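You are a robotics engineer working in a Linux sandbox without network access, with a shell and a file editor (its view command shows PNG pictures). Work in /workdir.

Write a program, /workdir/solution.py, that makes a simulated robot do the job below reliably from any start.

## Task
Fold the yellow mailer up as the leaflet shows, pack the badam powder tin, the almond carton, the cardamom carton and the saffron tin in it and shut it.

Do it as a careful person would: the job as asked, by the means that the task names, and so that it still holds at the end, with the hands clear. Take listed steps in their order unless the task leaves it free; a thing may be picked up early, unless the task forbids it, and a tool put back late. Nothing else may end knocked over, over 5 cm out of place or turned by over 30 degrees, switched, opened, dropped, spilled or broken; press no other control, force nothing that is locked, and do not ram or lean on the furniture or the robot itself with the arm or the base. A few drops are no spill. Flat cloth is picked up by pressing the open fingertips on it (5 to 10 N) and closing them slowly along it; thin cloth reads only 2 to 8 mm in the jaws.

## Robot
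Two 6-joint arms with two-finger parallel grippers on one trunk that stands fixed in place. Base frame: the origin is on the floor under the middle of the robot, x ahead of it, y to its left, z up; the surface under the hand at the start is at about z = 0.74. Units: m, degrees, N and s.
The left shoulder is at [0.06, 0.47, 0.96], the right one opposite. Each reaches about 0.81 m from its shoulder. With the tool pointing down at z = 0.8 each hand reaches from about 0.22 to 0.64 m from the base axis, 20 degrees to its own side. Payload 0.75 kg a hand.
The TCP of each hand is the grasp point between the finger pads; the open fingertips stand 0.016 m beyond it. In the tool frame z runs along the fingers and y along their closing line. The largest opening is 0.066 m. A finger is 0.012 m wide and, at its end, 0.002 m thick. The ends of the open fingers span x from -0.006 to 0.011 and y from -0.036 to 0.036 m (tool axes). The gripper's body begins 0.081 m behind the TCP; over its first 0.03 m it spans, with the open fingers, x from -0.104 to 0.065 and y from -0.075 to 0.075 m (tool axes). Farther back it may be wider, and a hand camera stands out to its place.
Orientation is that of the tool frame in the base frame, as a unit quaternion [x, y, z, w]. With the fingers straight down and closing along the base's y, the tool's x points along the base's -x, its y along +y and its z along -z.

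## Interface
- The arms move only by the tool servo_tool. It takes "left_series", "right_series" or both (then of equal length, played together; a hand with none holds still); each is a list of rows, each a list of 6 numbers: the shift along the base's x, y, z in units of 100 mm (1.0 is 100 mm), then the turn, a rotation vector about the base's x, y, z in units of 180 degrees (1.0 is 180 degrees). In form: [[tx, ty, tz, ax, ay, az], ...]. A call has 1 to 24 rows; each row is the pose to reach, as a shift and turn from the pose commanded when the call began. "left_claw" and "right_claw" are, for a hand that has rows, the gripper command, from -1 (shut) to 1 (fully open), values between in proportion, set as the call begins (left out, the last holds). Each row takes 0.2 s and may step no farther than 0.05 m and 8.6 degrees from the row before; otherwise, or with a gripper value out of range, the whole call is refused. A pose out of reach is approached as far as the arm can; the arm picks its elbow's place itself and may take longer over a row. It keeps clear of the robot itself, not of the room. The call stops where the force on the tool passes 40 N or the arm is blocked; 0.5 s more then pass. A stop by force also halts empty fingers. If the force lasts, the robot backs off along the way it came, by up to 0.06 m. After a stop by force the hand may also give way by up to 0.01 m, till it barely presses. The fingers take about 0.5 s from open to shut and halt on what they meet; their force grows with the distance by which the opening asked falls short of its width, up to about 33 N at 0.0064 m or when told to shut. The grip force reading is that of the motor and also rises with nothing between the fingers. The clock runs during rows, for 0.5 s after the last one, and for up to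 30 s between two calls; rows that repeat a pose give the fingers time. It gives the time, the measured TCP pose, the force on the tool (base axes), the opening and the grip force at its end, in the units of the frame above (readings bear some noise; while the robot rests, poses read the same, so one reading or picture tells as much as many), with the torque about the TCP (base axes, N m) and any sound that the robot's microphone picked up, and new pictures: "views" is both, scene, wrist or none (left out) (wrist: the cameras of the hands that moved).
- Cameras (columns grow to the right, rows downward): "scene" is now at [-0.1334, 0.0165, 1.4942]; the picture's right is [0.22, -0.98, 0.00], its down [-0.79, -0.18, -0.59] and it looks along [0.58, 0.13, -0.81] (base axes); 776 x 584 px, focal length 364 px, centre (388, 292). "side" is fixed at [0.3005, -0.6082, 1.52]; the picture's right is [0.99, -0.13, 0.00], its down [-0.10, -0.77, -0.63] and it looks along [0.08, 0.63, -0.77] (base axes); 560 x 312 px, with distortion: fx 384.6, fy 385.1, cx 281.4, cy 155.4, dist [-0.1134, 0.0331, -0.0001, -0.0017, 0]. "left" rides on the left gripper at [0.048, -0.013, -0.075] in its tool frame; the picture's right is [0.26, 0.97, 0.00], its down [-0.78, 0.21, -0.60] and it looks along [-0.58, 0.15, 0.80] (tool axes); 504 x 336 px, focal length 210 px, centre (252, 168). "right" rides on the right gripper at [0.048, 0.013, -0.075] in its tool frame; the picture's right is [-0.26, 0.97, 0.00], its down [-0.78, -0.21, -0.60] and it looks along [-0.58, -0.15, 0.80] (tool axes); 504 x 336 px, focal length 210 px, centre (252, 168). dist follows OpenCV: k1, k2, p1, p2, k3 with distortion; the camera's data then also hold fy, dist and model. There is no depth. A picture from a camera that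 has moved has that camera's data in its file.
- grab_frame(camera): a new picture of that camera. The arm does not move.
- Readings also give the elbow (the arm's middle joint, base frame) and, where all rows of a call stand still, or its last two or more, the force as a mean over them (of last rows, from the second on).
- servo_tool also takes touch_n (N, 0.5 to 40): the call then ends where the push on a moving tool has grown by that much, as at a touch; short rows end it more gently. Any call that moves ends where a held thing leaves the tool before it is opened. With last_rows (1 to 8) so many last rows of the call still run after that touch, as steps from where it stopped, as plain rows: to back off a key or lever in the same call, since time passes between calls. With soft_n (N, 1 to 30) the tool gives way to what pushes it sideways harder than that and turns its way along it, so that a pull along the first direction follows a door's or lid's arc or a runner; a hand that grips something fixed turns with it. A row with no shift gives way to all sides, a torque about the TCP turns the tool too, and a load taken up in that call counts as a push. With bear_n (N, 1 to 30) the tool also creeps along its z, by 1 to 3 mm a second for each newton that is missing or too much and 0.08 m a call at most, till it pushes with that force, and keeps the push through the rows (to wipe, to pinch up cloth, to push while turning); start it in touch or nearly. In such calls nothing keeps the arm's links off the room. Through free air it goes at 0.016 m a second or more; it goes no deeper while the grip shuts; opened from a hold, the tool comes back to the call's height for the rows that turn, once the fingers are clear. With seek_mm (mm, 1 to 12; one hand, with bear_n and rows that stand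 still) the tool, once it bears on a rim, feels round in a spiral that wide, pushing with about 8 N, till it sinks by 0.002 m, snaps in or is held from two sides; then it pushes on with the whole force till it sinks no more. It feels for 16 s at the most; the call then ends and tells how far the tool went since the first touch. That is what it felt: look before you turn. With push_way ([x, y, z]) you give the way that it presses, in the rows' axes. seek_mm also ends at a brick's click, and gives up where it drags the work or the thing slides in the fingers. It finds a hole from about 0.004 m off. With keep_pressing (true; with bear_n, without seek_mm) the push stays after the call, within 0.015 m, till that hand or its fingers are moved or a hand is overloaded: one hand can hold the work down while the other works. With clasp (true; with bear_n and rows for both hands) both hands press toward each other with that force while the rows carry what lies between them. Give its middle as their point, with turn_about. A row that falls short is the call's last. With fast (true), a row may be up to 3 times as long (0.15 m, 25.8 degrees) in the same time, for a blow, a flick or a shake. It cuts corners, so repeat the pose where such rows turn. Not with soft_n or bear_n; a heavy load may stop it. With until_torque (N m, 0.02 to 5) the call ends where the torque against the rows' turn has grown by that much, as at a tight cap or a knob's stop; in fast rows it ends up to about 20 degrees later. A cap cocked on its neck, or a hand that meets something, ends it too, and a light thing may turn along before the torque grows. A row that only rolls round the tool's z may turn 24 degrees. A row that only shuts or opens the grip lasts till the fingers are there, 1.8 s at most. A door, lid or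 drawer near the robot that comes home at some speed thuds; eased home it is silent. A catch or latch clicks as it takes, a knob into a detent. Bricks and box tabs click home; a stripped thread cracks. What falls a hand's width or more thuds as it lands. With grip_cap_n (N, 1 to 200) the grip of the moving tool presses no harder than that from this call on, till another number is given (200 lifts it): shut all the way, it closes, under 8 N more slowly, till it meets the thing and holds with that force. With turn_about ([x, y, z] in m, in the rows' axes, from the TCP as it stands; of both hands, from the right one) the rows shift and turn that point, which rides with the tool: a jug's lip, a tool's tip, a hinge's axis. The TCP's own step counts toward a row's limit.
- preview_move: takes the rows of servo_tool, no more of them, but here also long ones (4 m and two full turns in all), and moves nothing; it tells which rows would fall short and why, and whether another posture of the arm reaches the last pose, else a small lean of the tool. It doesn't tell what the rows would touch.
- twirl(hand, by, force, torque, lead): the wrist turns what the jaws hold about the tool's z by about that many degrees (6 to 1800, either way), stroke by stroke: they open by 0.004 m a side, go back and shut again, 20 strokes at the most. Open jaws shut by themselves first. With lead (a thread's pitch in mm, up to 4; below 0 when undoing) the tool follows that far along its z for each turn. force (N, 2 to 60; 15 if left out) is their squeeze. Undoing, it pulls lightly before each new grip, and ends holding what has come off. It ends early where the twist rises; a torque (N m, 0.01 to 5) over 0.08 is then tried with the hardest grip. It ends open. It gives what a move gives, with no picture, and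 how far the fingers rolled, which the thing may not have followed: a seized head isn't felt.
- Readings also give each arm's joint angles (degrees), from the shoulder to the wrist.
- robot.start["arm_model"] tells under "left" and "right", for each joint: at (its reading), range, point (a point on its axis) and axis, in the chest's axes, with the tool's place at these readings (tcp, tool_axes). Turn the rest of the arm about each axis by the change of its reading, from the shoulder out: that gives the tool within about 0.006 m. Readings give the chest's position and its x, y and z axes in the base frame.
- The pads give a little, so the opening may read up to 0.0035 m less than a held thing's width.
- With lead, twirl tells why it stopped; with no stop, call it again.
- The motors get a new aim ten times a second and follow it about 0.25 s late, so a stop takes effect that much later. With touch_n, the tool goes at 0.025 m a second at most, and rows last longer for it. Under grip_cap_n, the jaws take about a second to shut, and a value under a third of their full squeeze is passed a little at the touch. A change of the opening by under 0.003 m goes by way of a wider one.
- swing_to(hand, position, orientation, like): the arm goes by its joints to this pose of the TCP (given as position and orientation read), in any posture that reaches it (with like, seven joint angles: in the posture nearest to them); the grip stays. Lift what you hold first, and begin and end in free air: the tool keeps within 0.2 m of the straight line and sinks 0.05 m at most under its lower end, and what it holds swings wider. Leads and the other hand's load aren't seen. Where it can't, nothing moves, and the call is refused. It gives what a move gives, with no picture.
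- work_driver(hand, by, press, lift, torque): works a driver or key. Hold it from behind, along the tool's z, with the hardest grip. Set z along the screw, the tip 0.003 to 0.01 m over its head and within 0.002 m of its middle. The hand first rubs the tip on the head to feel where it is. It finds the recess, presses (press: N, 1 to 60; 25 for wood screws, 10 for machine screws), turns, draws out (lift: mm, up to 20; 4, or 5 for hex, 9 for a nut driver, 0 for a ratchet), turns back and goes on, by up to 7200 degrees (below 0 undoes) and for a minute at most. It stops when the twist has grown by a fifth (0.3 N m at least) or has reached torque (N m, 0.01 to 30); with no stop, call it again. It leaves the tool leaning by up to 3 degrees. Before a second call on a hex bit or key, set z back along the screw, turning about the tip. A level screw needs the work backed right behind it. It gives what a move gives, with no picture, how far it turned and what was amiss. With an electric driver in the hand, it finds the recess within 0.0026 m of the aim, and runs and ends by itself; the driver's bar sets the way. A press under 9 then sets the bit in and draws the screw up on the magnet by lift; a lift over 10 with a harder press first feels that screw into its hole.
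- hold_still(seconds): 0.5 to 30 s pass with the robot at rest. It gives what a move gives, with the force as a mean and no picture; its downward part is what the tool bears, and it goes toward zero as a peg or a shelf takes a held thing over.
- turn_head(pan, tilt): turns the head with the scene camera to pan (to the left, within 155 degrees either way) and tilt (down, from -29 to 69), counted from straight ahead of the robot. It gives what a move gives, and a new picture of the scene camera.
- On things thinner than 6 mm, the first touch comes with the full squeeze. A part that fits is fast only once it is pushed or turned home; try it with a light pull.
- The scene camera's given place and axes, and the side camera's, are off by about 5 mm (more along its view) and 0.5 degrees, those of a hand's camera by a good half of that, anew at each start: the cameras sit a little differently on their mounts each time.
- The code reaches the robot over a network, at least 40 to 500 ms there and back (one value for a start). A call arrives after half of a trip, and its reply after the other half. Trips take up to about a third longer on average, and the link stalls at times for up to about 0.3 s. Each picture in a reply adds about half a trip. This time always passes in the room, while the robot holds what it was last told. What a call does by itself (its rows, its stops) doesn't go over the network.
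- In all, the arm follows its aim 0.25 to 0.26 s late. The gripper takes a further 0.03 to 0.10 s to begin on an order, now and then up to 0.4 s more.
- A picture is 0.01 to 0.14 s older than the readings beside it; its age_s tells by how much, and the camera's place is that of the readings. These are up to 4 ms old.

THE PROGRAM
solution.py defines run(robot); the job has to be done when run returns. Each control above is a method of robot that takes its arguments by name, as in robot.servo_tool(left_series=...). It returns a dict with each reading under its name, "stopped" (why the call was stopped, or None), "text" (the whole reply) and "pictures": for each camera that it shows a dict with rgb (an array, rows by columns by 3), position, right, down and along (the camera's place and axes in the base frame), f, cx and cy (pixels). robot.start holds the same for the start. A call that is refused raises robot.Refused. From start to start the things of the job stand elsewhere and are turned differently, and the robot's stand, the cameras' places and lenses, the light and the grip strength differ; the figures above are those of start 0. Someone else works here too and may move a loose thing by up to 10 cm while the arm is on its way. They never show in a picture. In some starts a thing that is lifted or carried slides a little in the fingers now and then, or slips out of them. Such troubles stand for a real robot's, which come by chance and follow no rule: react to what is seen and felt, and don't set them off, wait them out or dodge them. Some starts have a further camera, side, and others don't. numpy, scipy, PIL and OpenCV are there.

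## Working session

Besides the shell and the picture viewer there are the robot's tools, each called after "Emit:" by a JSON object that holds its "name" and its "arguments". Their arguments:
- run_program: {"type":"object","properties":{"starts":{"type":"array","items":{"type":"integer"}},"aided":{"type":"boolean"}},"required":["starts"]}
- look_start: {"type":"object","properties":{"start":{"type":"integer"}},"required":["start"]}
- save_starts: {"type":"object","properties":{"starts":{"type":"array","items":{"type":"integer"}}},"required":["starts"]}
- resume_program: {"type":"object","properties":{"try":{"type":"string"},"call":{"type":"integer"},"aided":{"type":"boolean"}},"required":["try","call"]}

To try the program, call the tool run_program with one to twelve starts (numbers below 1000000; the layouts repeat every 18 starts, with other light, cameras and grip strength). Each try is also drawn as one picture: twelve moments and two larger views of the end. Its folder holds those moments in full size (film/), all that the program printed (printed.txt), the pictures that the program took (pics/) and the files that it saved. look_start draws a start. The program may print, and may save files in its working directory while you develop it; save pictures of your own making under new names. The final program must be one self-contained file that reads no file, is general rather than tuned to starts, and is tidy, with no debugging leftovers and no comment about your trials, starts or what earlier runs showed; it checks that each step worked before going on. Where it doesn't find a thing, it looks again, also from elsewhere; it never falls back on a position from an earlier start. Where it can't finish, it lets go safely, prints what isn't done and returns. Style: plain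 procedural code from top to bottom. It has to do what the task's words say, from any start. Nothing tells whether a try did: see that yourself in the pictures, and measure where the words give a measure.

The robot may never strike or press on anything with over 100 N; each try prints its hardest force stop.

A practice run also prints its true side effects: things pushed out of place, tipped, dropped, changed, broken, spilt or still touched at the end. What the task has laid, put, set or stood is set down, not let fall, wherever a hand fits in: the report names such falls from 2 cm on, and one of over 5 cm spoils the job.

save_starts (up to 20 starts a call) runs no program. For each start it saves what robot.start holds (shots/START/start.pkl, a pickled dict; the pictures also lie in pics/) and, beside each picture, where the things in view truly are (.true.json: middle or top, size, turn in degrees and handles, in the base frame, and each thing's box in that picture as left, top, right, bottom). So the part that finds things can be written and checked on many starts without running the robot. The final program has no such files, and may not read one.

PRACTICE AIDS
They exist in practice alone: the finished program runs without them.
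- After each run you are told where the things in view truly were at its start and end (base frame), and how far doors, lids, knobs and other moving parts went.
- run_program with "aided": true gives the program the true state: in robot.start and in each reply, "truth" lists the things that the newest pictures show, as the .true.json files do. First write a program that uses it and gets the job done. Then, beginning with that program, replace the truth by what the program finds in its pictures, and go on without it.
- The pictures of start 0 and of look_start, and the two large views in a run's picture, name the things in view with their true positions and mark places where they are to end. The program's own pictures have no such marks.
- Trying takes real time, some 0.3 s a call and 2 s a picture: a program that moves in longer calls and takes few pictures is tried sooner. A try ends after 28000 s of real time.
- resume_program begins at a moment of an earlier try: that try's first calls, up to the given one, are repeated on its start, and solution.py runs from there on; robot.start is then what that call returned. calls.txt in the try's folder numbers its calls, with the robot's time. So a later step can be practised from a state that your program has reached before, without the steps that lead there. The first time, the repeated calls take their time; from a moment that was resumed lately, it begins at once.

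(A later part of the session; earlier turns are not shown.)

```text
truly, parts that move: yellow mailer left outer wall turns from 90 (shut) to 0 (open) degrees: 0 at the start, -2 to 94.1 on the way, 89.6 at the end; yellow mailer left front ear turns from 90 (shut) to 0 (open) degrees: -0 at the start, -28.2 to 140.3 on the way, 89.6 at the end; yellow mailer left wall top turns from 90 (shut) to 0 (open) degrees: 0 at the start, -0.8 to 99.4 on the way, 92.8 at the end; yellow mailer left inner wall turns from 90 (shut) to 0 (open) degrees: 0 at the start, 0 to 110.2 on the way, 87 at the end; yellow mailer left back ear turns from 90 (shut) to 0 (open) degrees: 0 at the start, -20.4 to 131.8 on the way, 89.5 at the end; yellow mailer front wall turns from 90 (shut) to 0 (open) degrees: 0 at the start, 0 to 147 on the way, 88.3 at the end; yellow mailer right back ear turns from 90 (shut) to 0 (open) degrees: 0 at the start, -7.6 to 134 on the way, 89.6 at the end; yellow mailer right outer wall turns from 90 (shut) to 0 (open) degrees: 0 at the start, -3.7 to 90.4 on the way, 89.6 at the end

start 402: the program ran to its end; ended at 1313 s after 431 calls; force stops 0; side effects: none; picture: runs/087_start402/film.png
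truly, at the start (base frame, m): yellow mailer middle [0.31, -0.021, 0.741], turned -79.0 degrees; badam powder tin middle [0.255, 0.283, 0.753], turned -114.0 degrees; yellow mailer inside top [0.314, -0.02, 0.743], turned -79.0 degrees; almond carton middle [0.404, 0.254, 0.75], turned -47.0 degrees; cardamom carton middle [0.474, -0.194, 0.749], turned -117.0 degrees; saffron tin middle [0.357, -0.337, 0.748], turned -53.0 degrees; yellow mailer right wall top middle [0.344, -0.193, 0.741], turned to 0.0 degrees (shut 90.0, open 0.0); yellow mailer right inner wall middle [0.35, -0.226, 0.741], turned to 0.0 degrees (shut 90.0, open 0.0); yellow mailer right outer wall middle [0.337, -0.158, 0.741], turned to 0.0 degrees (shut 90.0, open 0.0); yellow mailer right back ear middle [0.431, -0.135, 0.741], turned to 0.0 degrees (shut 90.0, open 0.0); yellow mailer right front ear middle [0.241, -0.172, 0.741], turned to -0.0 degrees (shut 90.0, open 0.0); yellow mailer right lid wing middle [0.526, -0.102, 0.741], turned to 0.0 degrees (shut 90.0, open 0.0); yellow mailer left wall top middle [0.277, 0.151, 0.741], turned to 0.0 degrees (shut 90.0, open 0.0); yellow mailer back wall middle [0.407, -0.002, 0.741], turned to -0.0 degrees (shut 90.0, open 0.0); yellow mailer left inner wall middle [0.271, 0.184, 0.741], turned to 0.0 degrees (shut 90.0, open 0.0); yellow mailer left outer wall middle [0.284, 0.116, 0.741], turned to 0.0 degrees (shut 90.0, open 0.0)
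truly, at the end (base frame, m): yellow mailer middle [0.442, 0.004, 0.741], turned -90.0 degrees; badam powder tin middle [0.466, 0.001, 0.756], turned 126.0 degrees; yellow mailer inside top [0.446, 0.004, 0.743], turned -90.0 degrees; almond carton middle [0.442, 0.07, 0.753], turned 179.0 degrees; cardamom carton middle [0.443, -0.06, 0.752], turned 177.0 degrees; saffron tin middle [0.413, 0.004, 0.751], turned 7.0 degrees; yellow mailer left wall top middle [0.442, 0.109, 0.804], turned to 92.5 degrees (shut 90.0, open 0.0); yellow mailer right wall top middle [0.442, -0.101, 0.804], turned to 94.0 degrees (shut 90.0, open 0.0); yellow mailer left outer wall middle [0.442, 0.113, 0.773], turned to 89.6 degrees (shut 90.0, open 0.0); yellow mailer right outer wall middle [0.442, -0.104, 0.773], turned to 89.6 degrees (shut 90.0, open 0.0); yellow mailer left lid wing middle [0.442, 0.102, 0.779], turned to 88.4 degrees (shut 90.0, open 0.0); yellow mailer left front ear middle [0.404, 0.109, 0.773], turned to 89.6 degrees (shut 90.0, open 0.0); yellow mailer left inner wall middle [0.442, 0.106, 0.773], turned to 87.4 degrees (shut 90.0, open 0.0); yellow mailer right lid wing middle [0.442, -0.093, 0.779], turned to 88.7 degrees (shut 90.0, open 0.0); yellow mailer right front ear middle [0.405, -0.101, 0.773], turned to 89.6 degrees (shut 90.0, open 0.0); yellow mailer right inner wall middle [0.442, -0.097, 0.773], turned to 85.6 degrees (shut 90.0, open 0.0)
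truly, parts that move: yellow mailer right wall top turns from 90 (shut) to 0 (open) degrees: 0 at the start, -0.5 to 99.7 on the way, 94 at the end; yellow mailer right inner wall turns from 90 (shut) to 0 (open) degrees: 0 at the start, -0.1 to 109.3 on the way, 85.6 at the end; yellow mailer right outer wall turns from 90 (shut) to 0 (open) degrees: 0 at the start, -2.6 to 90.4 on the way, 89.6 at the end; yellow mailer right back ear turns from 90 (shut) to 0 (open) degrees: 0 at the start, -8.2 to 134.9 on the way, 89.6 at the end; yellow mailer right front ear turns from 90 (shut) to 0 (open) degrees: -0 at the start, -28.1 to 139.7 on the way, 89.6 at the end; yellow mailer right lid wing turns from 90 (shut) to 0 (open) degrees: 0 at the start, -6.6 to 91.6 on the way, 88.7 at the end; yellow mailer left wall top turns from 90 (shut) to 0 (open) degrees: 0 at the start, -0.8 to 99.6 on the way, 92.5 at the end; yellow mailer back wall turns from 90 (shut) to 0 (open) degrees: -0 at the start, -0 to 100.9 on the way, 87.4 at the end

start 407: the program ran to its end; ended at 1344 s after 457 calls; force stops 0; side effects: none; picture: runs/087_start407/film.png
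truly, at the start (base frame, m): yellow mailer middle [0.315, -0.056, 0.741], turned -74.0 degrees; badam powder tin middle [0.356, 0.249, 0.753], turned -62.0 degrees; yellow mailer inside top [0.319, -0.054, 0.743], turned -74.0 degrees; almond carton middle [0.504, 0.233, 0.75], turned 94.0 degrees; cardamom carton middle [0.509, -0.289, 0.749], turned -153.0 degrees; saffron tin middle [0.37, -0.375, 0.748], turned 129.0 degrees; yellow mailer right inner wall middle [0.372, -0.257, 0.741], turned to 0.0 degrees (shut 90.0, open 0.0); yellow mailer left back ear middle [0.372, 0.1, 0.741], turned to 0.0 degrees (shut 90.0, open 0.0); yellow mailer right wall top middle [0.362, -0.224, 0.741], turned to 0.0 degrees (shut 90.0, open 0.0); yellow mailer left outer wall middle [0.277, 0.079, 0.741], turned to 0.0 degrees (shut 90.0, open 0.0); yellow mailer left wall top middle [0.268, 0.113, 0.741], turned to 0.0 degrees (shut 90.0, open 0.0); yellow mailer right outer wall middle [0.353, -0.19, 0.741], turned to 0.0 degrees (shut 90.0, open 0.0); yellow mailer back wall middle [0.41, -0.029, 0.741], turned to -0.0 degrees (shut 90.0, open 0.0); yellow mailer left inner wall middle [0.259, 0.146, 0.741], turned to 0.0 degrees (shut 90.0, open 0.0); yellow mailer right back ear middle [0.445, -0.159, 0.741], turned to 0.0 degrees (shut 90.0, open 0.0); yellow mailer left lid wing middle [0.471, 0.113, 0.741], turned to 0.0 degrees (shut 90.0, open 0.0)
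truly, at the end (base frame, m): yellow mailer middle [0.427, 0.013, 0.741], turned -90.0 degrees; badam powder tin middle [0.452, 0.01, 0.756], turned -123.0 degrees; yellow mailer inside top [0.431, 0.013, 0.743], turned -90.0 degrees; almond carton middle [0.432, 0.075, 0.753], turned -4.0 degrees; cardamom carton middle [0.432, -0.052, 0.752], turned 1.0 degrees; saffron tin middle [0.399, 0.011, 0.751], turned -171.0 degrees; yellow mailer left wall top middle [0.426, 0.119, 0.804], turned to 92.9 degrees (shut 90.0, open 0.0); yellow mailer right wall top middle [0.427, -0.092, 0.804], turned to 94.0 degrees (shut 90.0, open 0.0); yellow mailer left outer wall middle [0.426, 0.122, 0.773], turned to 89.6 degrees (shut 90.0, open 0.0); yellow mailer right outer wall middle [0.427, -0.095, 0.773], turned to 89.6 degrees (shut 90.0, open 0.0); yellow mailer left lid wing middle [0.425, 0.111, 0.779], turned to 88.8 degrees (shut 90.0, open 0.0); yellow mailer right lid wing middle [0.427, -0.084, 0.779], turned to 88.6 degrees (shut 90.0, open 0.0); yellow mailer left front ear middle [0.389, 0.118, 0.772], turned to 89.6 degrees (shut 90.0, open 0.0); yellow mailer left inner wall middle [0.426, 0.115, 0.773], turned to 86.6 degrees (shut 90.0, open 0.0); yellow mailer right inner wall middle [0.427, -0.088, 0.773], turned to 85.8 degrees (shut 90.0, open 0.0); yellow mailer left back ear middle [0.462, 0.119, 0.771], turned to 89.6 degrees (shut 90.0, open 0.0)
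truly, parts that move: yellow mailer right inner wall turns from 90 (shut) to 0 (open) degrees: 0 at the start, -0.1 to 109.2 on the way, 85.8 at the end; yellow mailer left back ear turns from 90 (shut) to 0 (open) degrees: 0 at the start, -20.8 to 131.4 on the way, 89.6 at the end; yellow mailer right wall top turns from 90 (shut) to 0 (open) degrees: 0 at the start, -0.4 to 99.7 on the way, 94 at the end; yellow mailer left outer wall turns from 90 (shut) to 0 (open) degrees: 0 at the start, -2.7 to 94 on the way, 89.6 at the end; yellow mailer left wall top turns from 90 (shut) to 0 (open) degrees: 0 at the start, -1 to 99.6 on the way, 92.9 at the end; yellow mailer right outer wall turns from 90 (shut) to 0 (open) degrees: 0 at the start, -2.7 to 90.4 on the way, 89.6 at the end; yellow mailer back wall turns from 90 (shut) to 0 (open) degrees: -0 at the start, -0 to 100.9 on the way, 86.5 at the end; yellow mailer left inner wall turns from 90 (shut) to 0 (open) degrees: 0 at the start, -0.1 to 110.8 on the way, 86.6 at the end

start 409: the program ran to its end; ended at 1271 s after 436 calls; force stops 0; side effects: none; picture: runs/087_start409/film.png
truly, at the start (base frame, m): yellow mailer middle [0.322, -0.011, 0.741], turned -83.0 degrees; badam powder tin middle [0.375, 0.282, 0.753], turned 122.0 degrees; yellow mailer inside top [0.326, -0.011, 0.743], turned -83.0 degrees; almond carton middle [0.599, 0.227, 0.75], turned 6.0 degrees; cardamom carton middle [0.347, -0.328, 0.749], turned 124.0 degrees; saffron tin middle [0.517, -0.237, 0.748], turned -144.0 degrees; yellow mailer right outer wall middle [0.34, -0.15, 0.741], turned to 0.0 degrees (shut 90.0, open 0.0); yellow mailer right wall top middle [0.345, -0.184, 0.741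], turned to 0.0 degrees (shut 90.0, open 0.0); yellow mailer right front ear middle [0.244, -0.157, 0.741], turned to -0.0 degrees (shut 90.0, open 0.0); yellow mailer right inner wall middle [0.349, -0.218, 0.741], turned to 0.0 degrees (shut 90.0, open 0.0); yellow mailer left outer wall middle [0.304, 0.128, 0.741], turned to 0.0 degrees (shut 90.0, open 0.0); yellow mailer left front ear middle [0.208, 0.11, 0.741], turned to -0.0 degrees (shut 90.0, open 0.0); yellow mailer left wall top middle [0.299, 0.162, 0.741], turned to 0.0 degrees (shut 90.0, open 0.0); yellow mailer left inner wall middle [0.295, 0.196, 0.741], turned to 0.0 degrees (shut 90.0, open 0.0); yellow mailer right back ear middle [0.435, -0.132, 0.741], turned to 0.0 degrees (shut 90.0, open 0.0); yellow mailer front wall middle [0.225, -0.024, 0.741], turned to 0.0 degrees (shut 90.0, open 0.0)
truly, at the end (base frame, m): yellow mailer middle [0.43, 0.006, 0.741], turned -90.0 degrees; badam powder tin middle [0.451, 0.003, 0.756], turned 62.0 degrees; yellow mailer inside top [0.434, 0.006, 0.743], turned -90.0 degrees; almond carton middle [0.435, 0.07, 0.753], turned -6.0 degrees; cardamom carton middle [0.431, -0.059, 0.752], turned -176.0 degrees; saffron tin middle [0.397, 0.0, 0.751], turned -99.0 degrees; yellow mailer right wall top middle [0.429, -0.099, 0.804], turned to 94.7 degrees (shut 90.0, open 0.0); yellow mailer left wall top middle [0.43, 0.111, 0.804], turned to 92.5 degrees (shut 90.0, open 0.0); yellow mailer right outer wall middle [0.429, -0.103, 0.773], turned to 89.6 degrees (shut 90.0, open 0.0); yellow mailer left outer wall middle [0.43, 0.115, 0.773], turned to 89.6 degrees (shut 90.0, open 0.0); yellow mailer right lid wing middle [0.429, -0.092, 0.779], turned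 to 87.9 degrees (shut 90.0, open 0.0); yellow mailer right front ear middle [0.392, -0.099, 0.772], turned to 89.6 degrees (shut 90.0, open 0.0); yellow mailer right inner wall middle [0.429, -0.096, 0.773], turned to 85.7 degrees (shut 90.0, open 0.0); yellow mailer left lid wing middle [0.43, 0.104, 0.779], turned to 88.6 degrees (shut 90.0, open 0.0); yellow mailer left inner wall middle [0.43, 0.108, 0.773], turned to 87.3 degrees (shut 90.0, open 0.0); yellow mailer left front ear middle [0.393, 0.111, 0.772], turned to 89.6 degrees (shut 90.0, open 0.0)
truly, parts that move: yellow mailer right outer wall turns from 90 (shut) to 0 (open) degrees: 0 at the start, -2.5 to 90.4 on the way, 89.6 at the end; yellow mailer right wall top turns from 90 (shut) to 0 (open) degrees: 0 at the start, -0.6 to 99.4 on the way, 94.7 at the end; yellow mailer right front ear turns from 90 (shut) to 0 (open) degrees: -0 at the start, -24 to 141.7 on the way, 89.6 at the end; yellow mailer right inner wall turns from 90 (shut) to 0 (open) degrees: 0 at the start, -0.2 to 110.1 on the way, 85.7 at the end; yellow mailer left outer wall turns from 90 (shut) to 0 (open) degrees: 0 at the start, -1.7 to 94.2 on the way, 89.6 at the end; yellow mailer left front ear turns from 90 (shut) to 0 (open) degrees: -0 at the start, -24.5 to 141 on the way, 89.6 at the end; yellow mailer left wall top turns from 90 (shut) to 0 (open) degrees: 0 at the start, -0.9 to 99.1 on the way, 92.5 at the end; yellow mailer left inner wall turns from 90 (shut) to 0 (open) degrees: 0 at the start, 0 to 109.2 on the way, 87.3 at the end

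start 411: the program ran to its end; ended at 1409 s after 449 calls; force stops 0; side effects: none; picture: runs/087_start411/film.png
truly, at the start (base frame, m): yellow mailer middle [0.311, -0.006, 0.741], turned -69.0 degrees; badam powder tin middle [0.264, 0.335, 0.753], turned 123.0 degrees; yellow mailer inside top [0.314, -0.005, 0.743], turned -69.0 degrees; almond carton middle [0.445, 0.293, 0.75], turned -65.0 degrees; cardamom carton middle [0.252, -0.267, 0.749], turned 162.0 degrees; saffron tin middle [0.508, -0.212, 0.748], turned 41.0 degrees; yellow mailer right outer wall middle [0.361, -0.137, 0.741], turned to 0.0 degrees (shut 90.0, open 0.0); yellow mailer right wall top middle [0.374, -0.169, 0.741], turned to 0.0 degrees (shut 90.0, open 0.0); yellow mailer right front ear middle [0.269, -0.167, 0.741], turned to -0.0 degrees (shut 90.0, open 0.0); yellow mailer right inner wall middle [0.386, -0.201, 0.741], turned to 0.0 degrees (shut 90.0, open 0.0); yellow mailer right back ear middle [0.449, -0.097, 0.741], turned to 0.0 degrees (shut 90.0, open 0.0); yellow mailer front wall middle [0.219, -0.041, 0.741], turned to 0.0 degrees (shut 90.0, open 0.0); yellow mailer left back ear middle [0.353, 0.155, 0.741], turned to 0.0 degrees (shut 90.0, open 0.0); yellow mailer left lid wing middle [0.45, 0.177, 0.741], turned to 0.0 degrees (shut 90.0, open 0.0); yellow mailer back wall middle [0.402, 0.029, 0.741], turned to -0.0 degrees (shut 90.0, open 0.0); yellow mailer left wall top middle [0.248, 0.157, 0.741], turned to 0.0 degrees (shut 90.0, open 0.0)
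truly, at the end (base frame, m): yellow mailer middle [0.428, 0.001, 0.741], turned -89.0 degrees; badam powder tin middle [0.451, -0.001, 0.756], turned 34.0 degrees; yellow mailer inside top [0.432, 0.001, 0.743], turned -89.0 degrees; almond carton middle [0.427, 0.065, 0.753], turned -179.0 degrees; cardamom carton middle [0.429, -0.062, 0.752], turned 2.0 degrees; saffron tin middle [0.394, -0.005, 0.751], turned 87.0 degrees; yellow mailer right wall top middle [0.43, -0.104, 0.804], turned to 93.9 degrees (shut 90.0, open 0.0); yellow mailer left wall top middle [0.426, 0.107, 0.805], turned to 88.1 degrees (shut 90.0, open 0.0); yellow mailer right outer wall middle [0.43, -0.107, 0.773], turned to 89.6 degrees (shut 90.0, open 0.0); yellow mailer right lid wing middle [0.43, -0.096, 0.779], turned to 87.9 degrees (shut 90.0, open 0.0); yellow mailer left outer wall middle [0.426, 0.11, 0.773], turned to 89.6 degrees (shut 90.0, open 0.0); yellow mailer right front ear middle [0.393, -0.104, 0.772], turned to 89.6 degrees (shut 90.0, open 0.0); yellow mailer right inner wall middle [0.43, -0.101, 0.773], turned to 86.5 degrees (shut 90.0, open 0.0); yellow mailer left lid wing middle [0.426, 0.099, 0.779], turned to 88.9 degrees (shut 90.0, open 0.0); yellow mailer left front ear middle [0.389, 0.106, 0.772], turned to 89.6 degrees (shut 90.0, open 0.0); yellow mailer left inner wall middle [0.426, 0.103, 0.774], turned to 91.4 degrees (shut 90.0, open 0.0)
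truly, parts that move: yellow mailer right outer wall turns from 90 (shut) to 0 (open) degrees: 0 at the start, -4 to 90.4 on the way, 89.6 at the end; yellow mailer right wall top turns from 90 (shut) to 0 (open) degrees: 0 at the start, -1 to 99.5 on the way, 93.9 at the end; yellow mailer right front ear turns from 90 (shut) to 0 (open) degrees: -0 at the start, -27.9 to 138.5 on the way, 89.6 at the end; yellow mailer right inner wall turns from 90 (shut) to 0 (open) degrees: 0 at the start, -0.6 to 110.9 on the way, 86.5 at the end; yellow mailer right back ear turns from 90 (shut) to 0 (open) degrees: 0 at the start, -8.6 to 133.5 on the way, 89.6 at the end; yellow mailer front wall turns from 90 (shut) to 0 (open) degrees: 0 at the start, 0 to 146.6 on the way, 88.8 at the end; yellow mailer left back ear turns from 90 (shut) to 0 (open) degrees: 0 at the start, -19.1 to 132.1 on the way, 89.5 at the end; yellow mailer left lid wing turns from 90 (shut) to 0 (open) degrees: 0 at the start, 0 to 91.5 on the way, 88.9 at the end

start 413: the program ran to its end; ended at 365 s after 144 calls; force stops 0; side effects: none; picture: runs/087_start413/film.png
truly, at the start (base frame, m): yellow mailer middle [0.321, -0.003, 0.741], turned -98.0 degrees; badam powder tin middle [0.38, 0.342, 0.753], turned 95.0 degrees; yellow mailer inside top [0.325, -0.004, 0.743], turned -98.0 degrees; almond carton middle [0.575, 0.343, 0.75], turned 0.0 degrees; cardamom carton middle [0.383, -0.333, 0.749], turned 102.0 degrees; saffron tin middle [0.276, -0.314, 0.748], turned -88.0 degrees; yellow mailer left inner wall middle [0.351, 0.204, 0.741], turned to 0.0 degrees (shut 90.0, open 0.0); yellow mailer left wall top middle [0.346, 0.17, 0.741], turned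 to 0.0 degrees (shut 90.0, open 0.0); yellow mailer left outer wall middle [0.341, 0.135, 0.741], turned to 0.0 degrees (shut 90.0, open 0.0); yellow mailer left back ear middle [0.436, 0.116, 0.741], turned to 0.0 degrees (shut 90.0, open 0.0); yellow mailer left front ear middle [0.245, 0.144, 0.741], turned to -0.0 degrees (shut 90.0, open 0.0); yellow mailer right outer wall middle [0.301, -0.142, 0.741], turned to 0.0 degrees (shut 90.0, open 0.0); yellow mailer right wall top middle [0.296, -0.176, 0.741], turned to 0.0 degrees (shut 90.0, open 0.0); yellow mailer right back ear middle [0.397, -0.151, 0.741], turned to 0.0 degrees (shut 90.0, open 0.0); yellow mailer right inner wall middle [0.291, -0.21, 0.741], turned to 0.0 degrees (shut 90.0, open 0.0); yellow mailer right front ear middle [0.206, -0.123, 0.741], turned to -0.0 degrees (shut 90.0, open 0.0)
truly, at the end (base frame, m): yellow mailer middle [0.415, 0.004, 0.741], turned -91.0 degrees; badam powder tin middle [0.38, 0.342, 0.753], turned 95.0 degrees; yellow mailer inside top [0.419, 0.003, 0.743], turned -91.0 degrees; almond carton middle [0.575, 0.343, 0.75], turned 0.0 degrees; cardamom carton middle [0.383, -0.333, 0.749], turned 102.0 degrees; saffron tin middle [0.276, -0.314, 0.748], turned -88.0 degrees; yellow mailer right inner wall middle [0.413, -0.206, 0.742], turned to -0.0 degrees (shut 90.0, open 0.0); yellow mailer left inner wall middle [0.417, 0.213, 0.742], turned to -0.1 degrees (shut 90.0, open 0.0); yellow mailer right wall top middle [0.413, -0.171, 0.742], turned to 0.3 degrees (shut 90.0, open 0.0); yellow mailer left wall top middle [0.417, 0.178, 0.742], turned to 0.2 degrees (shut 90.0, open 0.0); yellow mailer right outer wall middle [0.413, -0.136, 0.742], turned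 to 0.1 degrees (shut 90.0, open 0.0); yellow mailer right back ear middle [0.501, -0.132, 0.763], turned to 3.8 degrees (shut 90.0, open 0.0); yellow mailer left outer wall middle [0.416, 0.144, 0.742], turned to 0.3 degrees (shut 90.0, open 0.0); yellow mailer left front ear middle [0.324, 0.137, 0.761], turned to 21.8 degrees (shut 90.0, open 0.0); yellow mailer left back ear middle [0.505, 0.137, 0.762], turned to 0.0 degrees (shut 90.0, open 0.0); yellow mailer right lid wing middle [0.577, -0.119, 0.828], turned to 0.1 degrees (shut 90.0, open 0.0)
truly, parts that move: yellow mailer left inner wall turns from 90 (shut) to 0 (open) degrees: 0 at the start, -0.1 to 0 on the way, -0.1 at the end; yellow mailer left wall top turns from 90 (shut) to 0 (open) degrees: 0 at the start, 0 to 0.3 on the way, 0.2 at the end; yellow mailer left outer wall turns from 90 (shut) to 0 (open) degrees: 0 at the start, 0 to 0.6 on the way, 0.3 at the end; yellow mailer left back ear turns from 90 (shut) to 0 (open) degrees: 0 at the start, 0 to 0.1 on the way, 0 at the end; yellow mailer left front ear turns from 90 (shut) to 0 (open) degrees: -0 at the start, -0 to 44.5 on the way, 21.8 at the end; yellow mailer right outer wall turns from 90 (shut) to 0 (open) degrees: 0 at the start, 0 to 0.3 on the way, 0.1 at the end; yellow mailer right wall top turns from 90 (shut) to 0 (open) degrees: 0 at the start, 0 to 0.5 on the way, 0.3 at the end; yellow mailer right back ear turns from 90 (shut) to 0 (open) degrees: 0 at the start, -8.5 to 41 on the way, 3.8 at the end

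start 404: the program ran to its end; ended at 1341 s after 455 calls; force stops 0; side effects: none; picture: runs/087_start404/film.png
truly, at the start (base frame, m): yellow mailer middle [0.35, 0.03, 0.741], turned -64.0 degrees; badam powder tin middle [0.306, 0.319, 0.753], turned -25.0 degrees; yellow mailer inside top [0.353, 0.032, 0.743], turned -64.0 degrees; almond carton middle [0.435, 0.316, 0.75], turned -34.0 degrees; cardamom carton middle [0.294, -0.233, 0.749], turned 90.0 degrees; saffron tin middle [0.635, -0.343, 0.748], turned -105.0 degrees; yellow mailer left outer wall middle [0.289, 0.156, 0.741], turned to 0.0 degrees (shut 90.0, open 0.0); yellow mailer left wall top middle [0.274, 0.187, 0.741], turned to 0.0 degrees (shut 90.0, open 0.0); yellow mailer left back ear middle [0.378, 0.193, 0.741], turned to 0.0 degrees (shut 90.0, open 0.0); yellow mailer left inner wall middle [0.259, 0.218, 0.741], turned to 0.0 degrees (shut 90.0, open 0.0); yellow mailer back wall middle [0.438, 0.073, 0.741], turned to -0.0 degrees (shut 90.0, open 0.0); yellow mailer left front ear middle [0.204, 0.109, 0.741], turned to -0.0 degrees (shut 90.0, open 0.0); yellow mailer front wall middle [0.262, -0.013, 0.741], turned to 0.0 degrees (shut 90.0, open 0.0); yellow mailer right front ear middle [0.321, -0.134, 0.741], turned to -0.0 degrees (shut 90.0, open 0.0); yellow mailer left lid wing middle [0.474, 0.224, 0.741], turned to 0.0 degrees (shut 90.0, open 0.0); yellow mailer right outer wall middle [0.411, -0.096, 0.741], turned to 0.0 degrees (shut 90.0, open 0.0)
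truly, at the end (base frame, m): yellow mailer middle [0.449, -0.01, 0.741], turned -88.0 degrees; badam powder tin middle [0.477, -0.012, 0.756], turned -83.0 degrees; yellow mailer inside top [0.453, -0.01, 0.743], turned -88.0 degrees; almond carton middle [0.45, 0.054, 0.753], turned -1.0 degrees; cardamom carton middle [0.454, -0.073, 0.752], turned 3.0 degrees; saffron tin middle [0.42, -0.014, 0.751], turned -43.0 degrees; yellow mailer right wall top middle [0.452, -0.115, 0.804], turned to 94.8 degrees (shut 90.0, open 0.0); yellow mailer left wall top middle [0.445, 0.095, 0.804], turned to 93.5 degrees (shut 90.0, open 0.0); yellow mailer right outer wall middle [0.452, -0.118, 0.773], turned to 89.6 degrees (shut 90.0, open 0.0); yellow mailer left outer wall middle [0.445, 0.099, 0.773], turned to 89.6 degrees (shut 90.0, open 0.0); yellow mailer right front ear middle [0.415, -0.116, 0.773], turned to 89.6 degrees (shut 90.0, open 0.0); yellow mailer right lid wing middle [0.452, -0.108, 0.779], turned to 87.9 degrees (shut 90.0, open 0.0); yellow mailer right inner wall middle [0.452, -0.112, 0.773], turned to 85.5 degrees (shut 90.0, open 0.0); yellow mailer left lid wing middle [0.445, 0.088, 0.779], turned to 88.9 degrees (shut 90.0, open 0.0); yellow mailer left front ear middle [0.408, 0.094, 0.773], turned to 89.6 degrees (shut 90.0, open 0.0); yellow mailer left inner wall middle [0.446, 0.092, 0.773], turned to 86.0 degrees (shut 90.0, open 0.0)
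truly, parts that move: yellow mailer left outer wall turns from 90 (shut) to 0 (open) degrees: 0 at the start, -2.6 to 94 on the way, 89.6 at the end; yellow mailer left wall top turns from 90 (shut) to 0 (open) degrees: 0 at the start, -0.8 to 99.4 on the way, 93.5 at the end; yellow mailer left back ear turns from 90 (shut) to 0 (open) degrees: 0 at the start, -20.5 to 132.7 on the way, 89.5 at the end; yellow mailer left inner wall turns from 90 (shut) to 0 (open) degrees: 0 at the start, 0 to 109.6 on the way, 86 at the end; yellow mailer back wall turns from 90 (shut) to 0 (open) degrees: -0 at the start, -0 to 101 on the way, 85.8 at the end; yellow mailer left front ear turns from 90 (shut) to 0 (open) degrees: -0 at the start, -28.4 to 139.8 on the way, 89.6 at the end; yellow mailer front wall turns from 90 (shut) to 0 (open) degrees: 0 at the start, 0 to 147.1 on the way, 88.1 at the end; yellow mailer right front ear turns from 90 (shut) to 0 (open) degrees: -0 at the start, -27.9 to 140.1 on the way, 89.6 at the end

start 408: the program ran to its end; ended at 1353 s after 423 calls; force stops 0; side effects: none; picture: runs/087_start408/film.png
truly, at the start (base frame, m): yellow mailer middle [0.319, 0.048, 0.741], turned -99.0 degrees; badam powder tin middle [0.33, 0.346, 0.753], turned -143.0 degrees; yellow mailer inside top [0.323, 0.047, 0.743], turned -99.0 degrees; almond carton middle [0.553, 0.246, 0.75], turned 149.0 degrees; cardamom carton middle [0.538, -0.277, 0.749], turned 51.0 degrees; saffron tin middle [0.346, -0.323, 0.748], turned -17.0 degrees; yellow mailer right wall top middle [0.291, -0.125, 0.741], turned to 0.0 degrees (shut 90.0, open 0.0); yellow mailer right outer wall middle [0.297, -0.09, 0.741], turned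 to 0.0 degrees (shut 90.0, open 0.0); yellow mailer right back ear middle [0.393, -0.101, 0.741], turned to 0.0 degrees (shut 90.0, open 0.0); yellow mailer right inner wall middle [0.285, -0.159, 0.741], turned to 0.0 degrees (shut 90.0, open 0.0); yellow mailer left outer wall middle [0.342, 0.186, 0.741], turned to 0.0 degrees (shut 90.0, open 0.0); yellow mailer left wall top middle [0.348, 0.22, 0.741], turned to 0.0 degrees (shut 90.0, open 0.0); yellow mailer right front ear middle [0.202, -0.069, 0.741], turned to -0.0 degrees (shut 90.0, open 0.0); yellow mailer left back ear middle [0.437, 0.165, 0.741], turned to 0.0 degrees (shut 90.0, open 0.0); yellow mailer left inner wall middle [0.354, 0.254, 0.741], turned to 0.0 degrees (shut 90.0, open 0.0); yellow mailer right lid wing middle [0.493, -0.103, 0.741], turned to 0.0 degrees (shut 90.0, open 0.0)
truly, at the end (base frame, m): yellow mailer middle [0.436, 0.004, 0.742], turned -90.0 degrees; badam powder tin middle [0.461, 0.002, 0.756], turned 157.0 degrees; yellow mailer inside top [0.44, 0.004, 0.743], turned -90.0 degrees; almond carton middle [0.439, 0.07, 0.753], turned 174.0 degrees; cardamom carton middle [0.441, -0.062, 0.752], turned -177.0 degrees; saffron tin middle [0.406, 0.001, 0.751], turned 43.0 degrees; yellow mailer right wall top middle [0.436, -0.101, 0.804], turned to 94.9 degrees (shut 90.0, open 0.0); yellow mailer left wall top middle [0.435, 0.109, 0.804], turned to 92.4 degrees (shut 90.0, open 0.0); yellow mailer right outer wall middle [0.436, -0.104, 0.773], turned to 89.6 degrees (shut 90.0, open 0.0); yellow mailer left outer wall middle [0.435, 0.113, 0.773], turned to 89.6 degrees (shut 90.0, open 0.0); yellow mailer right lid wing middle [0.435, -0.093, 0.779], turned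 to 88.9 degrees (shut 90.0, open 0.0); yellow mailer right front ear middle [0.398, -0.101, 0.773], turned to 89.6 degrees (shut 90.0, open 0.0); yellow mailer right inner wall middle [0.436, -0.097, 0.773], turned to 84.5 degrees (shut 90.0, open 0.0); yellow mailer left lid wing middle [0.435, 0.102, 0.779], turned to 88.5 degrees (shut 90.0, open 0.0); yellow mailer left front ear middle [0.398, 0.109, 0.773], turned to 89.6 degrees (shut 90.0, open 0.0); yellow mailer left inner wall middle [0.435, 0.106, 0.773], turned to 87.5 degrees (shut 90.0, open 0.0)
truly, parts that move: yellow mailer right wall top turns from 90 (shut) to 0 (open) degrees: 0 at the start, -0.3 to 99.6 on the way, 94.9 at the end; yellow mailer right outer wall turns from 90 (shut) to 0 (open) degrees: 0 at the start, -2.2 to 90.4 on the way, 89.6 at the end; yellow mailer right back ear turns from 90 (shut) to 0 (open) degrees: 0 at the start, -7.8 to 131.8 on the way, 89.6 at the end; yellow mailer right inner wall turns from 90 (shut) to 0 (open) degrees: 0 at the start, 0 to 108.3 on the way, 84.5 at the end; yellow mailer left outer wall turns from 90 (shut) to 0 (open) degrees: 0 at the start, -2 to 93.2 on the way, 89.6 at the end; yellow mailer left wall top turns from 90 (shut) to 0 (open) degrees: 0 at the start, -0.9 to 99.3 on the way, 92.4 at the end; yellow mailer right front ear turns from 90 (shut) to 0 (open) degrees: -0 at the start, -28 to 140.2 on the way, 89.6 at the end; yellow mailer left back ear turns from 90 (shut) to 0 (open) degrees: 0 at the start, -20.8 to 132.8 on the way, 89.6 at the end
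```

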